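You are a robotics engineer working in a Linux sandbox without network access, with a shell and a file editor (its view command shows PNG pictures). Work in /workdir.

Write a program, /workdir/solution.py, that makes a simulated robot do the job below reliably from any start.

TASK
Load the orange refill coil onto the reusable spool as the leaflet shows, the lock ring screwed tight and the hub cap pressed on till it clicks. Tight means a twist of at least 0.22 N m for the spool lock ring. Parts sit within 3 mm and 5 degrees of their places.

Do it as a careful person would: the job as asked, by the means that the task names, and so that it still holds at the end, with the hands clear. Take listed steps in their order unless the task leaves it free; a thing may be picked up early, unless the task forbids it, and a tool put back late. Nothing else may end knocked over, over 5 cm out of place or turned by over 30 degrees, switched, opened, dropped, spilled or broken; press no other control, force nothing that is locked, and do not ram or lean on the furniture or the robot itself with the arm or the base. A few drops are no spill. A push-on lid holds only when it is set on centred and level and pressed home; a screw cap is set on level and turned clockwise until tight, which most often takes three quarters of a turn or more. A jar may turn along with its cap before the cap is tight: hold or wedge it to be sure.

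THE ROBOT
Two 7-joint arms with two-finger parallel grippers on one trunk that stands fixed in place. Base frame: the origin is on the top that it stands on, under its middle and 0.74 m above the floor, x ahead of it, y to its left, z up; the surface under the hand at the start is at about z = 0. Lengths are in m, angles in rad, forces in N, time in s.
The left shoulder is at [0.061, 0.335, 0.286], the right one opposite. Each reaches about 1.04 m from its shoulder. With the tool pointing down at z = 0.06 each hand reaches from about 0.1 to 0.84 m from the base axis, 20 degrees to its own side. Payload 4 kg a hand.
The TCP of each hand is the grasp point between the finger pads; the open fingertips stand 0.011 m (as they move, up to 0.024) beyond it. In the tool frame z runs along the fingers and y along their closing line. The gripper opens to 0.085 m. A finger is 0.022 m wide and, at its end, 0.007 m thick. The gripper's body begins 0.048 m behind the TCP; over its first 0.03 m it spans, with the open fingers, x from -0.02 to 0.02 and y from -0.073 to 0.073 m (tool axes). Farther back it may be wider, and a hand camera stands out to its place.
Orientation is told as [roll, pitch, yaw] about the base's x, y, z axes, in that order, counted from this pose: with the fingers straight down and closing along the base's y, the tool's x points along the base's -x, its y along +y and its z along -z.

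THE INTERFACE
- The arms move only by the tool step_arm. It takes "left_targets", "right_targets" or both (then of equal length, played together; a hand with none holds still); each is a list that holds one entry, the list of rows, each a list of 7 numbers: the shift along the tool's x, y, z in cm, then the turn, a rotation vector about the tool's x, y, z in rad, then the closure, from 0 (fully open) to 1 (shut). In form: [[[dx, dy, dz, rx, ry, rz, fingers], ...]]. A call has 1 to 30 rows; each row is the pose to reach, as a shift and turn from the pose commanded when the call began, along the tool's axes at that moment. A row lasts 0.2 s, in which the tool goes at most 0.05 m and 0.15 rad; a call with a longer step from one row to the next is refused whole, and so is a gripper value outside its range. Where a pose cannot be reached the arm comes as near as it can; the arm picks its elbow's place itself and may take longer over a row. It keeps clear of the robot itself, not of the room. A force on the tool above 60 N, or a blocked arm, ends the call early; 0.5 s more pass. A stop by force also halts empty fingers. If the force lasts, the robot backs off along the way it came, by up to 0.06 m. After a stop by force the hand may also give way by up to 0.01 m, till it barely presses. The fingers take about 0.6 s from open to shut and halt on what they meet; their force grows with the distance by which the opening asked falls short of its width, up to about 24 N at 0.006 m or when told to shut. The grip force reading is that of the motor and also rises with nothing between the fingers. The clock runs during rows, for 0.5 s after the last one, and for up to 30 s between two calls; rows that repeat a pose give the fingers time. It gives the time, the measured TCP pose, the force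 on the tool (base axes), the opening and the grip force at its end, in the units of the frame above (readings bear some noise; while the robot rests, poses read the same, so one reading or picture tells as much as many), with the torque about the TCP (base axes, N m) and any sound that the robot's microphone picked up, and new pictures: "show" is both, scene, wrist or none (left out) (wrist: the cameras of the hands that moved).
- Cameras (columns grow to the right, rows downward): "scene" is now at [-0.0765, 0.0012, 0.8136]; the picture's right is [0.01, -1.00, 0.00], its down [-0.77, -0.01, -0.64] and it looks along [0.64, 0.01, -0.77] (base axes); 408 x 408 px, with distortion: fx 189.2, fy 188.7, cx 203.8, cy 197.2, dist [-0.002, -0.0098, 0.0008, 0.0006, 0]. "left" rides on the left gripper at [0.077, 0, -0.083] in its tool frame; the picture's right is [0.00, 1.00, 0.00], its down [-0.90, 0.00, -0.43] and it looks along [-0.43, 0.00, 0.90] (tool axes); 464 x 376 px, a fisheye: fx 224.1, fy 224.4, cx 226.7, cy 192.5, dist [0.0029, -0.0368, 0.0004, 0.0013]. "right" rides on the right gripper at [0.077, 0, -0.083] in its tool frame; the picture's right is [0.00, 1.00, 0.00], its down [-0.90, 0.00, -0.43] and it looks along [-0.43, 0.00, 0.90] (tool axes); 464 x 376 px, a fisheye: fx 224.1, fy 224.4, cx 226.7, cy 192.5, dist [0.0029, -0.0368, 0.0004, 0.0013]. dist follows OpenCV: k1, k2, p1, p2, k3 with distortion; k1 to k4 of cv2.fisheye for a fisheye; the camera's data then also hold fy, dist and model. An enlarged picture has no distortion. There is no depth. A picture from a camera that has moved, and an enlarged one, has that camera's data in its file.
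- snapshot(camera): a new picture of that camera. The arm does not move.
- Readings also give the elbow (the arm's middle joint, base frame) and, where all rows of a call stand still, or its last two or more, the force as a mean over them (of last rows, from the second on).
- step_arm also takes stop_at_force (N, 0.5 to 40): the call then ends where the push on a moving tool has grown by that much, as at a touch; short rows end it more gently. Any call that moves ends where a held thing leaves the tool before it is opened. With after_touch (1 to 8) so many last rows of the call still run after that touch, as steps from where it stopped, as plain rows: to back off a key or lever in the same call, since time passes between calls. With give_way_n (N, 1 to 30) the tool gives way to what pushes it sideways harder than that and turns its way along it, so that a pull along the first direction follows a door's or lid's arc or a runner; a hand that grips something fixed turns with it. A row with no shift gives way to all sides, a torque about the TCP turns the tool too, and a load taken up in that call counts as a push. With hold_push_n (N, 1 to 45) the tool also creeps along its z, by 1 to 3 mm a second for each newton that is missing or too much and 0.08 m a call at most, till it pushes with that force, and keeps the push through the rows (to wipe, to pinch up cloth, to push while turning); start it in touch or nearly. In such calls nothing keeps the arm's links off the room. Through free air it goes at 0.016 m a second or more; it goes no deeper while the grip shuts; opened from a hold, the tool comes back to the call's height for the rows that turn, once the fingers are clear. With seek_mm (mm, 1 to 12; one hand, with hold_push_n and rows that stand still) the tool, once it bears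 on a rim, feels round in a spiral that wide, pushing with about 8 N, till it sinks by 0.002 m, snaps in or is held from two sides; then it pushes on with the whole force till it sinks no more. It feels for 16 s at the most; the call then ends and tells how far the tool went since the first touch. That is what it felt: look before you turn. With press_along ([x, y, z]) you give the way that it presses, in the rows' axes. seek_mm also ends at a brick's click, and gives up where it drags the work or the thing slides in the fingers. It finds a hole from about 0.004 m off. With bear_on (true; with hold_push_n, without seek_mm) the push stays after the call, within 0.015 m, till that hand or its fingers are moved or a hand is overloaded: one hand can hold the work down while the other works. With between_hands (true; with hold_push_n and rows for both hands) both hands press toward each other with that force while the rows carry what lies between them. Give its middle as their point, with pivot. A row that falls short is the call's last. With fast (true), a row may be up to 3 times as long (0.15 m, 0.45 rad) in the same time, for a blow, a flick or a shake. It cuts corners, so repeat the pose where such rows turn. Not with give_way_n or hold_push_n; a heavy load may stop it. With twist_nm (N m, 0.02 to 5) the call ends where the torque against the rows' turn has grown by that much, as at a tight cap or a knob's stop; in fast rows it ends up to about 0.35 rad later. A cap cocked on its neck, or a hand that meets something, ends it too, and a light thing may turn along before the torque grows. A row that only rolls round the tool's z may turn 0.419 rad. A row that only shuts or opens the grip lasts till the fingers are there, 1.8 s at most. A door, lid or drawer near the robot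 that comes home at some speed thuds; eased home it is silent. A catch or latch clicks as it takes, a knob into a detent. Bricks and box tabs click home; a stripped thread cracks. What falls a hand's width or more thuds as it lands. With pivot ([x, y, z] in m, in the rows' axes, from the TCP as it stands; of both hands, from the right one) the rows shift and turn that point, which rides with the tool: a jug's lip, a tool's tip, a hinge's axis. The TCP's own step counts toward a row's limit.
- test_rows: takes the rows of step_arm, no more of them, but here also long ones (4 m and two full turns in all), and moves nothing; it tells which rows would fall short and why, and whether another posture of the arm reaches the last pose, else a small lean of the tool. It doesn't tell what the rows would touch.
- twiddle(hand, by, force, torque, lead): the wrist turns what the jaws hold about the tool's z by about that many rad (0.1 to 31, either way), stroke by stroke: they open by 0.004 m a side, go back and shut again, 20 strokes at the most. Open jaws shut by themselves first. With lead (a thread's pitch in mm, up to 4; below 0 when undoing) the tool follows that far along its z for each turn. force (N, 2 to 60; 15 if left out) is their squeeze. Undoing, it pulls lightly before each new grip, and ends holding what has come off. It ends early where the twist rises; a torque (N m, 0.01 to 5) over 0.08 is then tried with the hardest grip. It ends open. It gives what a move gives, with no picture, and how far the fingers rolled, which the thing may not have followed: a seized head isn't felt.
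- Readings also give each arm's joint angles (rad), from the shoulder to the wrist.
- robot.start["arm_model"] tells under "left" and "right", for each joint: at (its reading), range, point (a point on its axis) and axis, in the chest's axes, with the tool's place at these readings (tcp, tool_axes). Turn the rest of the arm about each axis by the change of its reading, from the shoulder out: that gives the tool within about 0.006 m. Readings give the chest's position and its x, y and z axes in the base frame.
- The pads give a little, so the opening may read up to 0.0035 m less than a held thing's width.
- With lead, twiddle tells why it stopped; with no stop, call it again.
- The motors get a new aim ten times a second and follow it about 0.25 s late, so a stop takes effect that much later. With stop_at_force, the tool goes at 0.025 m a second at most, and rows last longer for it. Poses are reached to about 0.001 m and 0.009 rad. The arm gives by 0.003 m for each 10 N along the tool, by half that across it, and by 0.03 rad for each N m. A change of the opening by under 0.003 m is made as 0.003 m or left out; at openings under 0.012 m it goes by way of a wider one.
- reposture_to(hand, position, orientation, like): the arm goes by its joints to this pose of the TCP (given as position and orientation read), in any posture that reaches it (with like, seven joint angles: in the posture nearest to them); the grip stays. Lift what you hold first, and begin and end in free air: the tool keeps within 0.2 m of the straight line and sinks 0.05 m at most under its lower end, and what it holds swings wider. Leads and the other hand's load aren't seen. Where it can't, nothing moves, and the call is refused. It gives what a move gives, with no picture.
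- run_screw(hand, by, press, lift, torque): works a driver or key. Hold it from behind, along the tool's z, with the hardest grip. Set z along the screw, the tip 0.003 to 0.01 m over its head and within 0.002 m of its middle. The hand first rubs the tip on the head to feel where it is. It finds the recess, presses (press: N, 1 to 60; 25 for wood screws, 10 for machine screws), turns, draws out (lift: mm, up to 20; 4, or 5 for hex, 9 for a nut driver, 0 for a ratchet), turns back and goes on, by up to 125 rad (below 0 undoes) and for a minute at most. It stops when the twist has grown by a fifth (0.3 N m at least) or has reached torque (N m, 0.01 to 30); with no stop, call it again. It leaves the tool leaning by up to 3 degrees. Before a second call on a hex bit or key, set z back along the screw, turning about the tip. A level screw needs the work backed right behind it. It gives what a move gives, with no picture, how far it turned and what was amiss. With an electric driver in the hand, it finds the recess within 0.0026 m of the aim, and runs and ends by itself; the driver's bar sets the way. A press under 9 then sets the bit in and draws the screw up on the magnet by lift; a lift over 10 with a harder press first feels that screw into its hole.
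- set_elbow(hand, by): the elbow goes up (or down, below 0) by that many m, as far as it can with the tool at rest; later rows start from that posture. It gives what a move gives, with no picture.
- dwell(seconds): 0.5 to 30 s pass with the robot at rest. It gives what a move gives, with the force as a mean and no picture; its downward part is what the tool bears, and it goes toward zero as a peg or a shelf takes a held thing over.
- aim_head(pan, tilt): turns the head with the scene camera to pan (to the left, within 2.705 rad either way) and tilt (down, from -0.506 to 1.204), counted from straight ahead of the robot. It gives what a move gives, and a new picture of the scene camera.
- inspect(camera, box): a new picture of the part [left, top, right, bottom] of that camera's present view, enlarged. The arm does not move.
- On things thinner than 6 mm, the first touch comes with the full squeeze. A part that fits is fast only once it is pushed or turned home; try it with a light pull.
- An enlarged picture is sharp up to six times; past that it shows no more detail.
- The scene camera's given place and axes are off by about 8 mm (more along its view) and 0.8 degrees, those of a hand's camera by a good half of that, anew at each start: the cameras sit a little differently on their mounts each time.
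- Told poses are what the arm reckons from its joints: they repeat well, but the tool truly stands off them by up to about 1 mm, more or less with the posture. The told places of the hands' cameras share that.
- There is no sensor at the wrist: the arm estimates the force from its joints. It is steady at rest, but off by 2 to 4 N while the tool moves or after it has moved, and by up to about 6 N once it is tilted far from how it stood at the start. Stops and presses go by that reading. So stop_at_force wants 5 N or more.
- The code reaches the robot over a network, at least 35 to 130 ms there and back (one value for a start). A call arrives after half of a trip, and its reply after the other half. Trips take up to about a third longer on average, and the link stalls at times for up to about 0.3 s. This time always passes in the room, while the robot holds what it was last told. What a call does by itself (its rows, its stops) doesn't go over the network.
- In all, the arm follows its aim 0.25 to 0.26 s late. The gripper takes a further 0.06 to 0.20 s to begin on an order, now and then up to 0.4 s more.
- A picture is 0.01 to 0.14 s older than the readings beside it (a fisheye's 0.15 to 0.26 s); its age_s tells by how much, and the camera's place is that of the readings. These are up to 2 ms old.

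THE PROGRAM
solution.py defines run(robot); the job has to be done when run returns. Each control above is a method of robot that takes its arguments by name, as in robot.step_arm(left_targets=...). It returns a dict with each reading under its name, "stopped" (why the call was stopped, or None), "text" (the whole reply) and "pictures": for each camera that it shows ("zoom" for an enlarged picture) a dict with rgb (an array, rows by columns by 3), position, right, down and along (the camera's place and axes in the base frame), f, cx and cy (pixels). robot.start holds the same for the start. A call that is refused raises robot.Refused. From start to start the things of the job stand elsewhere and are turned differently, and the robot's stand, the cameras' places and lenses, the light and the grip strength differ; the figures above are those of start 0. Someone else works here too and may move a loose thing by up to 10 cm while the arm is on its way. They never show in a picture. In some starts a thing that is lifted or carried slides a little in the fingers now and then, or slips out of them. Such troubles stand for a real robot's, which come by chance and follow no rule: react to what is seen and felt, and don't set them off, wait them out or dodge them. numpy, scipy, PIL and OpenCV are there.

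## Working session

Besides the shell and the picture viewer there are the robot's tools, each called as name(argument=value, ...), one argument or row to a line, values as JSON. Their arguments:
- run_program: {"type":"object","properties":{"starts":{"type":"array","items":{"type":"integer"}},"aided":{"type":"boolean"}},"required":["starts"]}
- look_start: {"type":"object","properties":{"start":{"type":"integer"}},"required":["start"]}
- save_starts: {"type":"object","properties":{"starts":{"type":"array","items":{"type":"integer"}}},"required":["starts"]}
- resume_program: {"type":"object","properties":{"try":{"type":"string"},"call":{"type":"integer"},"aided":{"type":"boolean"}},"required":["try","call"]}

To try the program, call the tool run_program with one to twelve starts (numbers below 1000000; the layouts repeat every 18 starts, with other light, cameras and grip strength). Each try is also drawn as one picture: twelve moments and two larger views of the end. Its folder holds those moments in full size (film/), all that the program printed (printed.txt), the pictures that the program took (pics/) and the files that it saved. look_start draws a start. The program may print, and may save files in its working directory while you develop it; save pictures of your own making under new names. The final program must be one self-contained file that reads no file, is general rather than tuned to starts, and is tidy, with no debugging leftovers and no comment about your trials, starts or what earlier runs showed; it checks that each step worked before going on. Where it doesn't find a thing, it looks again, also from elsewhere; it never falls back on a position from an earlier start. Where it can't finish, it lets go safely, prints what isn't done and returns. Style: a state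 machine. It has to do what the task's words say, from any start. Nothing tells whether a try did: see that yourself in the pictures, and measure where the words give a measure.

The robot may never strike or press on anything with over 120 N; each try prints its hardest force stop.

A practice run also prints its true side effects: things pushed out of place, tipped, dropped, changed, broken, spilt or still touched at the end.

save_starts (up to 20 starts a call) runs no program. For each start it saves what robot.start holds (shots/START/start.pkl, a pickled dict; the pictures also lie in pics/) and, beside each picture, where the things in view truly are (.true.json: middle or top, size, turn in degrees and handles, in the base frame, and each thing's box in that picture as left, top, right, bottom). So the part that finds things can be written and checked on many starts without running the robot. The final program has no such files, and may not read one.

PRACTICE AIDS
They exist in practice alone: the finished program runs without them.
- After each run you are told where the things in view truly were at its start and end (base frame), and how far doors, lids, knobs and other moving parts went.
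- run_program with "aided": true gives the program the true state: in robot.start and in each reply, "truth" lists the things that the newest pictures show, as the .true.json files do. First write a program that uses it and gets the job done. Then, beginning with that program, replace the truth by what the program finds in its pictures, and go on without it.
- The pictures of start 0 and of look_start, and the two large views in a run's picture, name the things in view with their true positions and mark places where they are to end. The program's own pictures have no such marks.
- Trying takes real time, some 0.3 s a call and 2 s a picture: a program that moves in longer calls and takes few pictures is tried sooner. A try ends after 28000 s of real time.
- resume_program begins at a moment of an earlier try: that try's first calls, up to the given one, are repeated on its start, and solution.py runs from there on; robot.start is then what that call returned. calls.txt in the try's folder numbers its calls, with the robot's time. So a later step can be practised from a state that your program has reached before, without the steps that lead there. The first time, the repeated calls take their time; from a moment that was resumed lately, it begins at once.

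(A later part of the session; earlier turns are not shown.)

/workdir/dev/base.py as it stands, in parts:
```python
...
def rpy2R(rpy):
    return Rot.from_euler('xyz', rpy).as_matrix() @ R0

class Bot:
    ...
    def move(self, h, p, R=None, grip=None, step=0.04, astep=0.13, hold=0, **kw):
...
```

View /workdir/runs/002_start0/film.png

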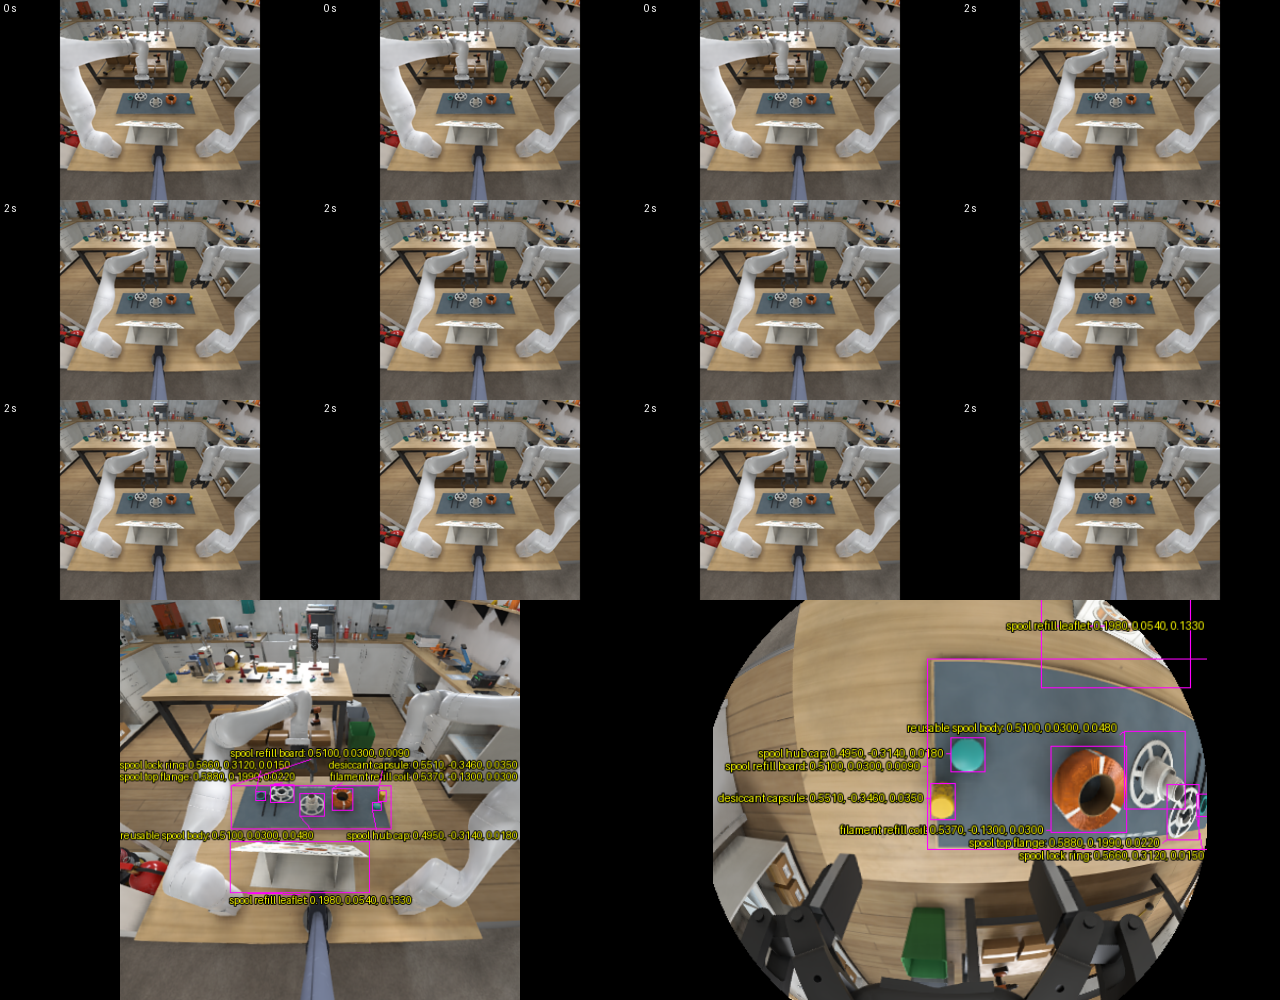

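```bash
cd /workdir; cat > dev/mont.py <<'EOF'
import sys
from PIL import Image, ImageDraw
def mont(files, out, cols=3, size=None, label=True):
    ims=[Image.open(f).convert('RGB') for f in files]
    if size: ims=[im.resize((size,int(size*im.height/im.width)),Image.LANCZOS) for im in ims]
    w=max(i.width for i in ims); h=max(i.height for i in ims)
    rows=(len(ims)+cols-1)//cols
    W=Image.new('RGB',(w*min(cols,len(ims)),h*rows))
    d=ImageDraw.Draw(W)
    for k,(im,f) in enumerate(zip(ims,files)):
        W.paste(im,((k%cols)*w,(k//cols)*h))
        if label: d.text(((k%cols)*w+2,(k//cols)*h+2),'/'.join(f.split('/')[-3::2]),fill=(255,255,0))
    W.save(out)
if __name__=='__main__':
    out,cols,size=sys.argv[1],int(sys.argv[2]),int(sys.argv[3])
    mont(sys.argv[4:],out,cols,size or None)
EOF
python3 dev/mont.py pics/m.png 3 0 runs/002_start0/pics/001_left.png runs/002_start0/pics/00[2-6]_zoom.png
```

```text
(no output)
```

View /workdir/pics/m.png

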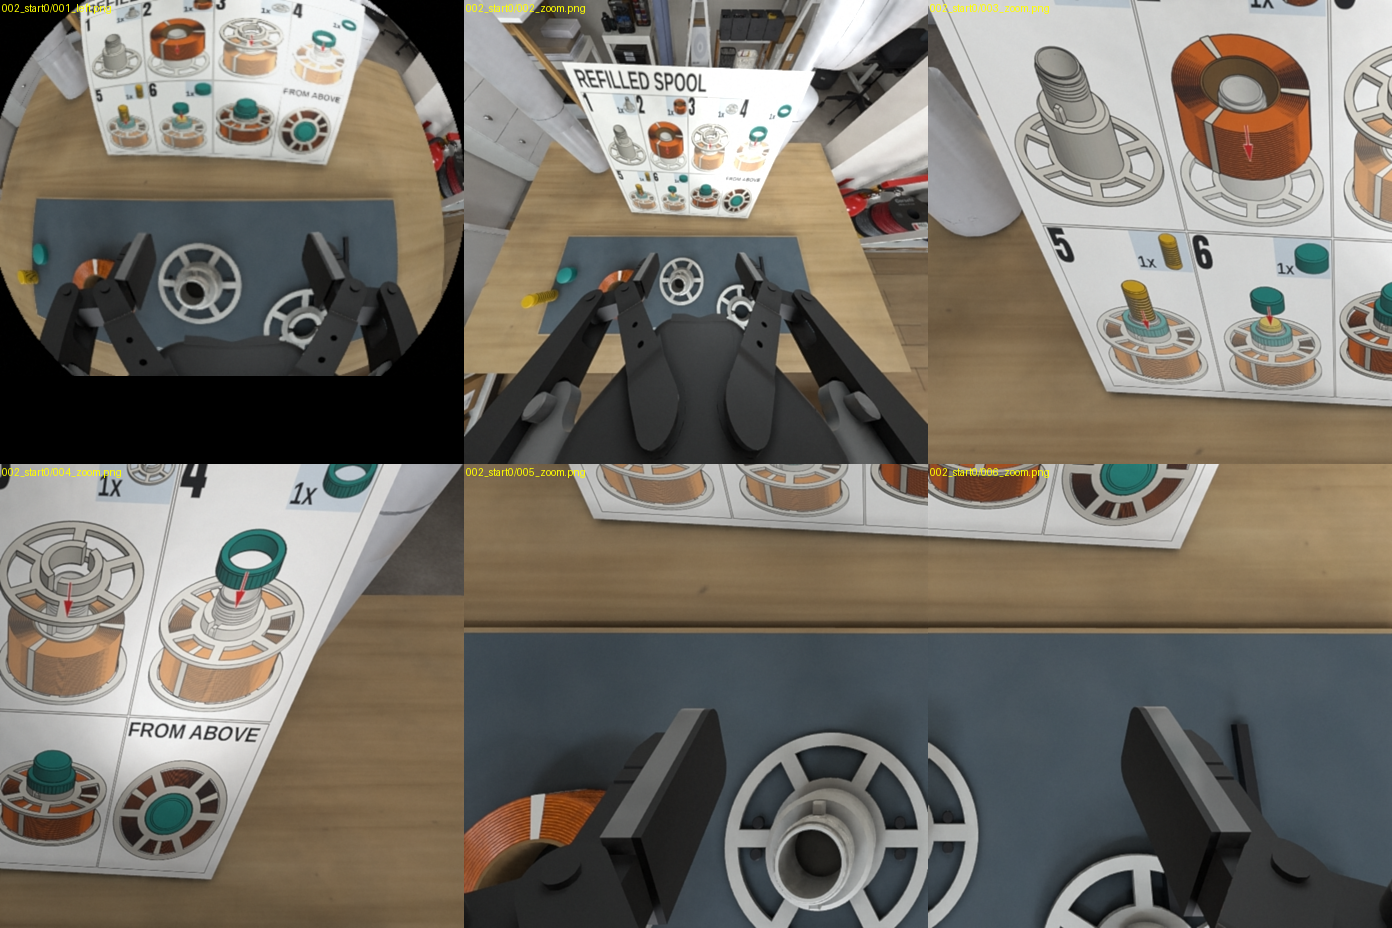

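```bash
cd /workdir; cat >> dev/base.py <<'EOF'

def project(pic, P):
    P = np.asarray(P, float)
    d = P - np.array(pic['position'])
    x, y, z = d @ np.array(pic['right']), d @ np.array(pic['down']), d @ np.array(pic['along'])
    fx, fy = pic['f'], pic.get('fy', pic['f'])
    model = pic.get('model')
    if model == 'fisheye':
        k = pic['dist']
        r = np.hypot(x, y) + 1e-12
        t = np.arctan2(r, z)
        td = t * (1 + k[0] * t**2 + k[1] * t**4 + k[2] * t**6 + k[3] * t**8)
        u, v = x / r * td, y / r * td
    else:
        u, v = x / z, y / z
        if model == 'radial':
            k1, k2, p1, p2, k3 = pic['dist']
            r2 = u * u + v * v
            s = 1 + k1 * r2 + k2 * r2**2 + k3 * r2**3
            u, v = u * s + 2 * p1 * u * v + p2 * (r2 + 2 * u * u), v * s + p1 * (r2 + 2 * v * v) + 2 * p2 * u * v
    return np.stack([fx * u + pic['cx'], fy * v + pic['cy']], -1)

def zoom_at(robot, cam, pic, P, rad):
    pts = np.array(P) + rad * np.array([pic['right'], pic['down'], -pic['right'], -pic['down']])
    uv = project(pic, pts)
    c = project(pic, P)
    h = np.abs(uv - c).max()
    box = [int(c[0] - h), int(c[1] - h), int(c[0] + h + 1), int(c[1] + h + 1)]
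    try:
        return robot.inspect(camera=cam, box=box)
    except robot.Refused as e:
        print('refused', box, e)
EOF
cat dev/base.py > solution.py; cat >> solution.py <<'EOF'

def run(robot):
    b = Bot(robot)
    r = b.move('left', [0.55, 0.05, 0.16], rpy2R([0, 0.65, 0]), show='wrist')
    print(r['text'])
    r = b.move('left', [0.48, 0.05, 0.20], rpy2R([0, 0.3, -1.5]))
    r = b.move('left', [0.42, 0.05, 0.20], rpy2R([0, 0, -3.0]))
    r = b.move('left', [0.42, 0.05, 0.20], Rot.from_euler('y', 0.6).as_matrix() @ rpy2R([0, 0, -3.14]), show='wrist')
    print(r['text'])
    pic = r['pictures']['left']
    for z, x in ((0.16, 0.245), (0.06, 0.28)):
        for y in (-0.10, 0.0, 0.10, 0.20):
            zoom_at(robot, 'left', pic, [x, y, z], 0.07)
EOF
```

```text
(no output)
```

run_program(
  starts=[0],
  aided=true,
)

```text
start 0: the program ran to its end; ended at 8 s after 12 calls; force stops 0; side effects: none; picture: runs/003_start0/film.png
truly, at the start (base frame, m): filament refill coil middle [0.537, -0.13, 0.03], turned -84.0 degrees; spool top flange middle [0.588, 0.199, 0.022], turned -180.0 degrees; desiccant capsule middle [0.551, -0.346, 0.035], turned -87.0 degrees; spool lock ring middle [0.566, 0.312, 0.015], turned 74.0 degrees; spool hub cap middle [0.495, -0.314, 0.018], turned -2.0 degrees; reusable spool body middle [0.51, 0.03, 0.048], turned 90.0 degrees; spool refill board middle [0.51, 0.03, 0.009], turned 90.0 degrees; spool refill leaflet middle [0.198, 0.054, 0.133], turned 87.0 degrees
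truly, at the end (base frame, m): filament refill coil middle [0.537, -0.13, 0.03], turned -84.0 degrees; spool top flange middle [0.588, 0.199, 0.022], turned -180.0 degrees; desiccant capsule middle [0.551, -0.346, 0.035], turned -87.0 degrees; spool lock ring middle [0.566, 0.312, 0.015], turned 74.0 degrees; spool hub cap middle [0.495, -0.314, 0.018], turned -2.0 degrees; reusable spool body middle [0.51, 0.03, 0.048], turned 90.0 degrees; spool refill board middle [0.51, 0.03, 0.009], turned 90.0 degrees; spool refill leaflet middle [0.198, 0.054, 0.133], turned 87.0 degrees
time_s: 2.0
left_position: [0.5404, 0.056, 0.173]
left_orientation: [-0.01, 0.577, -0.003]
left_force: [-1.1, 0.2, -3.0]
left_wrist_torque: [0.37, 0.24, -0.28]
left_grip_width: 0.0851
left_gripper_force: 0.1
left_joint angles: [0.323, 1.21, -0.414, 0.414, 0.087, 2.049, 2.587]
left_elbow: [0.434, 0.2111, 0.4369]
left hand out of reach, approached as far as the arm can: row 6 (row 6: joint 6 at its end (1 is at the shoulder); short by 0.018 m and 0.07 rad)
right_position: [0.499, -0.3356, 0.2452]
right_orientation: [-0.003, -0.005, 0.002]
right_force: [0.0, -0.1, -0.1]
right_wrist_torque: [0.04, 0.04, 0.0]
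right_grip_width: 0.0851
right_gripper_force: 0.0
right_joint angles: [-0.665, 0.572, -1.047, 1.592, 0.518, 1.274, 2.679]
right_elbow: [0.2301, -0.4751, 0.642]
left joints allow a turn about the tool's z of: [0.524, -5.76]
chest position: [0.0, 0.0002, 0.2857]
chest axes: [[1.0, 0.0, 0.0], [0.0, 1.0, 0.0], [0.0, 0.0, 1.0]]
head pan, tilt: [0.014, 0.876]
time_s: 7.4
left_position: [0.4664, 0.057, 0.2046]
left_orientation: [0.023, -0.206, -1.55]
left_force: [0.7, -0.7, -0.1]
left_wrist_torque: [0.32, -0.04, -0.07]
left_grip_width: 0.0851
left_gripper_force: 0.1
left_joint angles: [-0.033, 1.536, -2.255, 1.641, 1.518, 2.047, 3.061]
left_elbow: [0.48, 0.3599, 0.3048]
left hand out of reach, approached as far as the arm can: row 5 (row 5: joint 6, 7 at its end (1 is at the shoulder); short by 0.001 m and 0.105 rad)
right_position: [0.499, -0.3354, 0.2452]
right_orientation: [-0.003, -0.005, 0.002]
right_force: [0.0, -0.1, -0.2]
right_wrist_torque: [0.04, 0.05, 0.0]
right_grip_width: 0.0851
right_gripper_force: 0.2
right_joint angles: [-0.665, 0.572, -1.047, 1.592, 0.518, 1.274, 2.679]
right_elbow: [0.2301, -0.4751, 0.642]
left joints allow a turn about the tool's z of: [0.0, -6.283]
chest position: [0.0, 0.0002, 0.2857]
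chest axes: [[1.0, 0.0001, 0.0], [-0.0001, 1.0, 0.0], [0.0, 0.0, 1.0]]
head pan, tilt: [0.014, 0.876]
refused [-35, 174, 90, 300] -35 is not a number from 0 to 464
refused [-83, 86, 66, 235] -83 is not a number from 0 to 464
refused [-94, -4, 56, 145] -94 is not a number from 0 to 464
refused [0, -18, 107, 89] -18 is not a number from 0 to 376
```

```bash
cd /workdir; cat dev/base.py > solution.py; cat >> solution.py <<'EOF'

def run(robot):
    b = Bot(robot)
    r = b.move('left', [0.44, 0.05, 0.22], rpy2R([0, 0, 1.5]))
    r = b.move('left', [0.42, 0.05, 0.20], rpy2R([0, 0, 3.0]))
    r = b.move('left', [0.40, 0.05, 0.20], Rot.from_euler('y', 0.5).as_matrix() @ rpy2R([0, 0, 3.14]), show='wrist')
    print(r['text'])
    pic = r['pictures']['left']
    for z, x in ((0.16, 0.245), (0.06, 0.28)):
        for y in (-0.10, 0.0, 0.10, 0.20):
            zoom_at(robot, 'left', pic, [x, y, z], 0.07)
    r = b.move('left', [0.45, 0.05, 0.20], rpy2R([0, 0, 3.14]))
    r = b.move('left', [0.45, 0.05, 0.20], rpy2R([0, 0, 1.5]))
    T = {t['name']: np.array(t['centre']) for t in robot.start['truth']['things']} if isinstance(robot.start['truth'], dict) else {t['name']: np.array(t['centre']) for t in robot.start['truth']}
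    print(robot.start['truth'])
    for name, h, rad in (('reusable spool body', 'left', 0.075), ('spool top flange', 'left', 0.075), ('spool lock ring', 'left', 0.04),
                    ('filament refill coil', 'right', 0.07), ('spool hub cap', 'right', 0.03), ('desiccant capsule', 'right', 0.035)):
        P = T[name]
        r = b.move(h, [P[0] + 0.06, P[1], 0.16], rpy2R([0, 0, 0]), show='wrist', hold=2)
        zoom_at(robot, h, r['pictures'][h], P, rad)
        r = b.move(h, [P[0] - 0.07, P[1], 0.12], rpy2R([0, -0.5, 0]), show='wrist', hold=2)
        zoom_at(robot, h, r['pictures'][h], P, rad)
        r = b.move(h, [P[0] - 0.05, P[1], 0.18], rpy2R([0, 0, 0]))
EOF
```

```text
(no output)
```

run_program(
  starts=[0],
  aided=true,
)

```text
start 0: the program ran to its end; ended at 57 s after 43 calls; force stops 0; side effects: none; picture: runs/004_start0/film.png
truly, at the start (base frame, m): filament refill coil middle [0.537, -0.13, 0.03], turned -84.0 degrees; spool top flange middle [0.588, 0.199, 0.022], turned -180.0 degrees; desiccant capsule middle [0.551, -0.346, 0.035], turned -87.0 degrees; spool lock ring middle [0.566, 0.312, 0.015], turned 74.0 degrees; spool hub cap middle [0.495, -0.314, 0.018], turned -2.0 degrees; reusable spool body middle [0.51, 0.03, 0.048], turned 90.0 degrees; spool refill board middle [0.51, 0.03, 0.009], turned 90.0 degrees; spool refill leaflet middle [0.198, 0.054, 0.133], turned 87.0 degrees
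truly, at the end (base frame, m): filament refill coil middle [0.537, -0.13, 0.03], turned -84.0 degrees; spool top flange middle [0.588, 0.199, 0.022], turned -180.0 degrees; desiccant capsule middle [0.551, -0.346, 0.035], turned -87.0 degrees; spool lock ring middle [0.566, 0.312, 0.015], turned 74.0 degrees; spool hub cap middle [0.495, -0.314, 0.018], turned -2.0 degrees; reusable spool body middle [0.51, 0.03, 0.048], turned 90.0 degrees; spool refill board middle [0.51, 0.03, 0.009], turned 90.0 degrees; spool refill leaflet middle [0.198, 0.054, 0.133], turned 87.0 degrees
time_s: 7.3
left_position: [0.4002, 0.0498, 0.2001]
left_orientation: [0.005, -0.497, 3.135]
left_force: [0.4, -0.2, -1.9]
left_wrist_torque: [0.31, 0.09, -0.35]
left_grip_width: 0.0851
left_gripper_force: 0.1
left_joint angles: [0.581, 0.716, 0.117, 1.286, -0.298, 1.595, -0.408]
left_elbow: [0.2941, 0.183, 0.603]
right_position: [0.4989, -0.3356, 0.2452]
right_orientation: [-0.003, -0.005, 0.002]
right_force: [0.1, 0.1, 0.0]
right_wrist_torque: [-0.01, 0.01, 0.0]
right_grip_width: 0.0851
right_gripper_force: 0.0
right_joint angles: [-0.667, 0.572, -1.047, 1.593, 0.518, 1.274, 2.677]
right_elbow: [0.23, -0.4749, 0.6431]
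left joints allow a turn about the tool's z of: [4.538, -3.142]
chest position: [0.0, 0.0002, 0.2857]
chest axes: [[1.0, 0.0, 0.0], [0.0, 1.0, 0.0], [0.0, 0.0, 1.0]]
head pan, tilt: [0.014, 0.876]
[{'name': 'filament refill coil', 'centre': [0.537, -0.13, 0.03], 'size': [0.113, 0.113, 0.042], 'yaw': -84.0, 'tilt': 0, 'foot_top_z': [0.009, 0.051]}, {'name': 'spool top flange', 'centre': [0.588, 0.199, 0.022], 'size': [0.132, 0.132, 0.014], 'yaw': -180.0, 'tilt': 5, 'foot_top_z': [0.007, 0.037]}, {'name': 'desiccant capsule', 'centre': [0.551, -0.346, 0.035], 'size': [0.03, 0.03, 0.052], 'yaw': -87.0, 'tilt': 0, 'foot_top_z': [0.009, 0.061]}, {'name': 'spool lock ring', 'centre': [0.566, 0.312, 0.015], 'size': [0.056, 0.056, 0.012], 'yaw': 74.0, 'tilt': 0, 'foot_top_z': [0.009, 0.021]}, {'name': 'spool hub cap', 'centre': [0.495, -0.314, 0.018], 'size': [0.043, 0.043, 0.018], 'yaw': -2.0, 'tilt': 0, 'foot_top_z': [0.009, 0.027]}, {'name': 'reusable spool body', 'centre': [0.51, 0.03, 0.048], 'size': [0.132, 0.132, 0.078], 'yaw': 90.0, 'tilt': 0, 'foot_top_z': [0.009, 0.087]}, {'name': 'spool refill board', 'centre': [0.51, 0.03, 0.009], 'size': [0.78, 0.28, 0.017], 'yaw': 90.0, 'tilt': 0, 'foot_top_z': [0.0, 0.017]}, {'name': 'spool refill leaflet', 'centre': [0.198, 0.054, 0.133], 'size': [0.42, 0.193, 0.265], 'yaw': 87.0, 'tilt': 0, 'foot_top_z': [0.0, 0.265]}]
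```

```bash
cd /workdir; ls runs/004_start0/pics/*.png | tr '\n' ' '; python3 - <<'EOF'
from PIL import Image
import glob
fs=sorted(glob.glob('runs/004_start0/pics/00[2-9]_zoom.png'))
W=Image.new('RGB',(464*4,464*2))
for i,f in enumerate(fs):
    W.paste(Image.open(f).rotate(180),((i%4)*464,(i//4)*464))
W.save('pics/m.png')
EOF
python3 dev/mont.py pics/m2.png 4 0 runs/004_start0/pics/0[1-3]?_zoom.png
```

```text
runs/004_start0/pics/000_left.png runs/004_start0/pics/000_right.png runs/004_start0/pics/000_scene.png runs/004_start0/pics/004_left.png runs/004_start0/pics/005_zoom.png runs/004_start0/pics/006_zoom.png runs/004_start0/pics/007_zoom.png runs/004_start0/pics/008_zoom.png runs/004_start0/pics/009_zoom.png runs/004_start0/pics/010_zoom.png runs/004_start0/pics/011_zoom.png runs/004_start0/pics/012_zoom.png runs/004_start0/pics/016_left.png runs/004_start0/pics/017_zoom.png runs/004_start0/pics/018_left.png runs/004_start0/pics/020_zoom.png runs/004_start0/pics/022_left.png runs/004_start0/pics/023_zoom.png runs/004_start0/pics/024_left.png runs/004_start0/pics/026_zoom.png runs/004_start0/pics/028_left.png runs/004_start0/pics/029_zoom.png runs/004_start0/pics/030_left.png runs/004_start0/pics/032_zoom.png runs/004_start0/pics/034_right.png runs/004_start0/pics/036_zoom.png runs/004_start0/pics/037_right.png runs/004_start0/pics/038_zoom.png runs/004_start0/pics/040_right.png runs/004_start0/pics/042_zoom.png runs/004_start0/pics/043_right.png runs/004_start0/pics/044_zoom.png runs/004_start0/pics/047_right.png runs/004_start0/pics/048_zoom.png runs/004_start0/pics/049_right.png runs/004_start0/pics/050_zoom.png 
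```

View /workdir/pics/m.png

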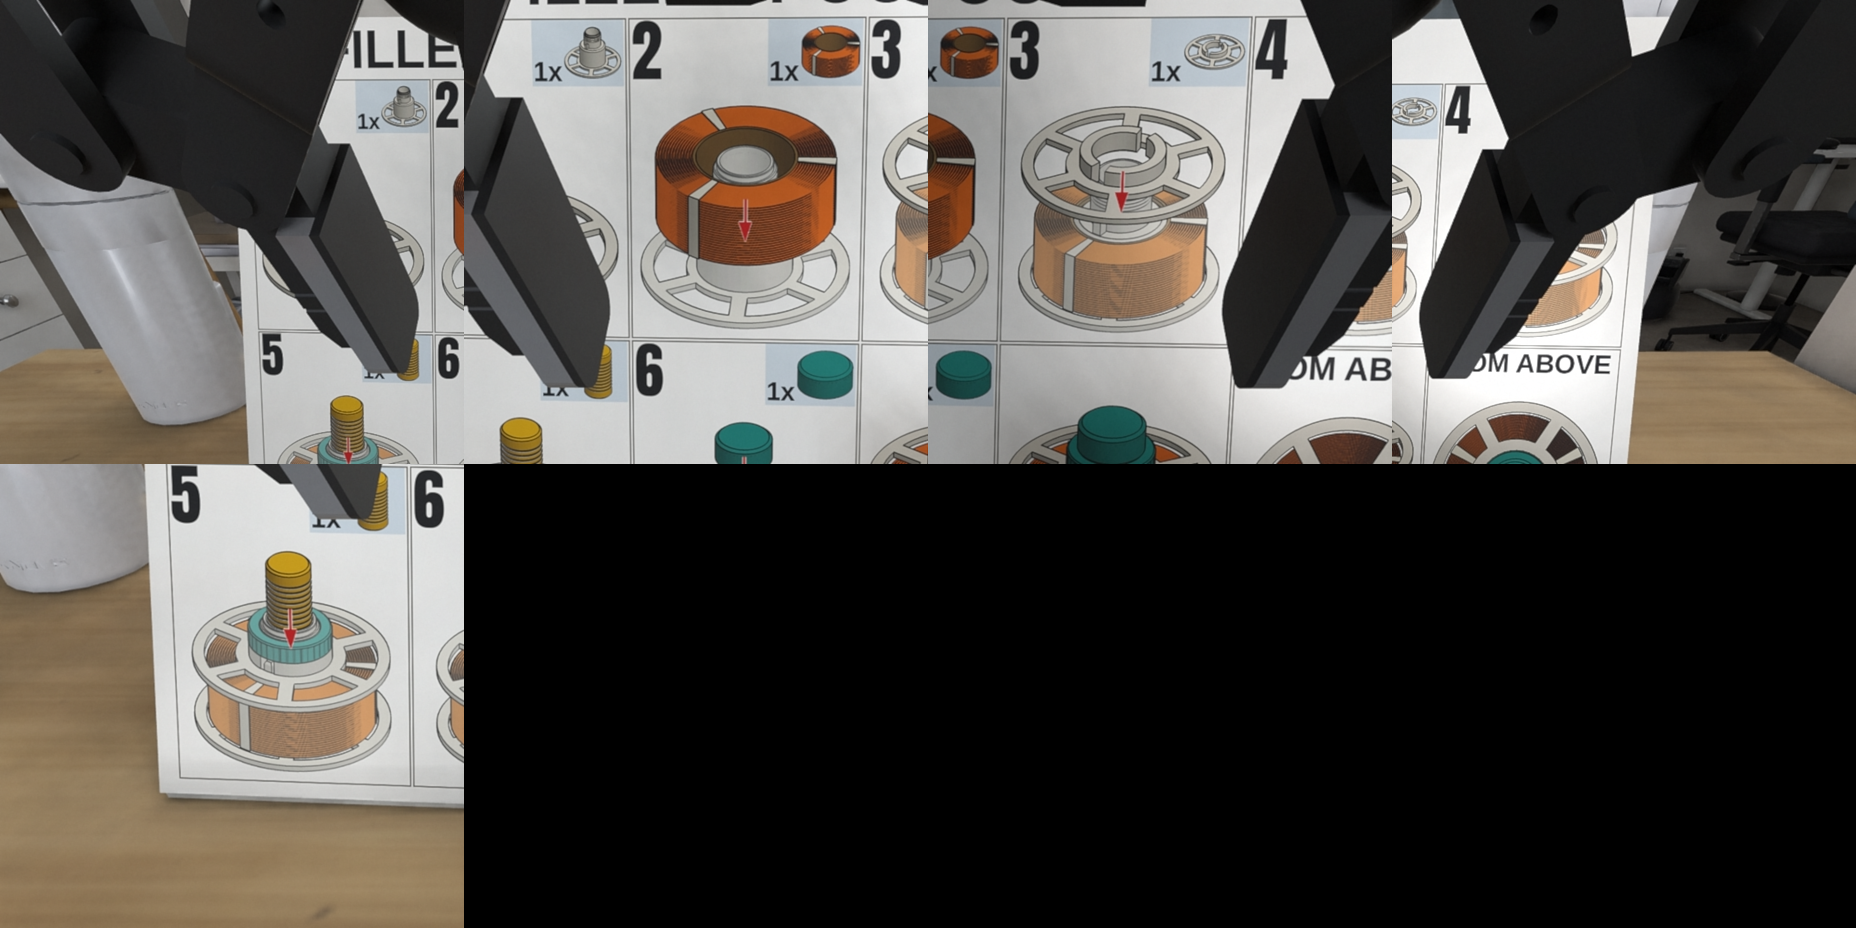

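View /workdir/pics/m2.png

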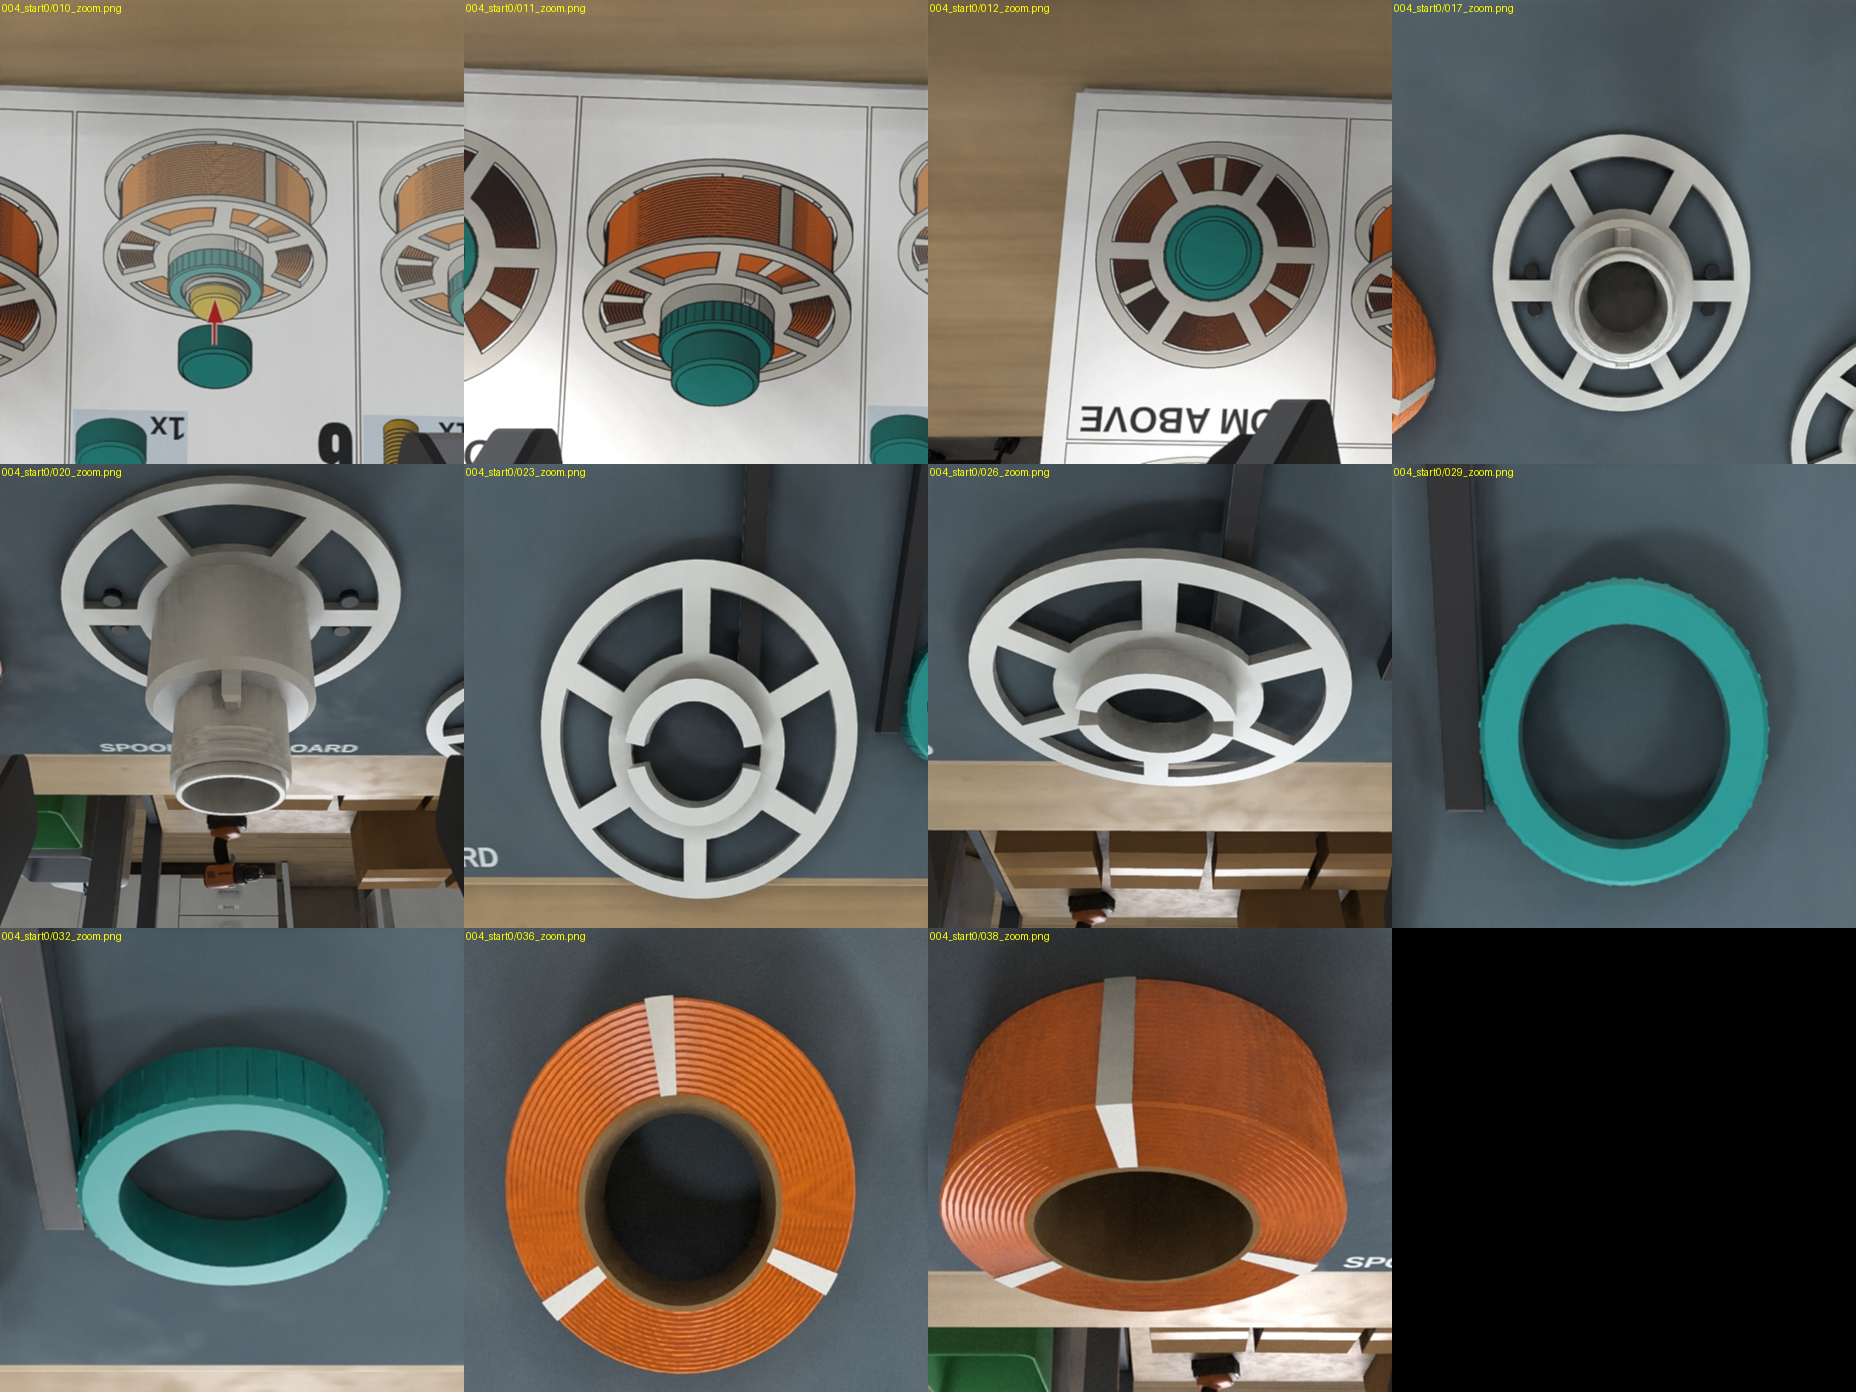

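```bash
cd /workdir; python3 dev/mont.py pics/m2.png 4 0 runs/004_start0/pics/0[4-5]?_zoom.png runs/004_start0/pics/016_left.png runs/004_start0/pics/018_left.png runs/004_start0/pics/034_right.png runs/004_start0/pics/049_right.png; cat runs/004_start0/pics/017_zoom.json runs/004_start0/pics/020_zoom.json
```

```text
{"position": [0.4939, 0.0289, 0.2423], "right": [0.001, 1.0, 0.0017], "down": [0.9012, -0.0017, 0.4334], "along": [0.4334, 0.001, -0.9012], "f": 417.5, "cx": 227.7, "cy": 449.2, "age_s": 0.188}{"position": [0.3338, 0.0292, 0.156], "right": [-0.0008, 1.0, -0.0024], "down": [0.5868, 0.0024, 0.8098], "along": [0.8098, -0.0007, -0.5868], "f": 573.9, "cx": 229.2, "cy": 179.0, "age_s": 0.193}
```

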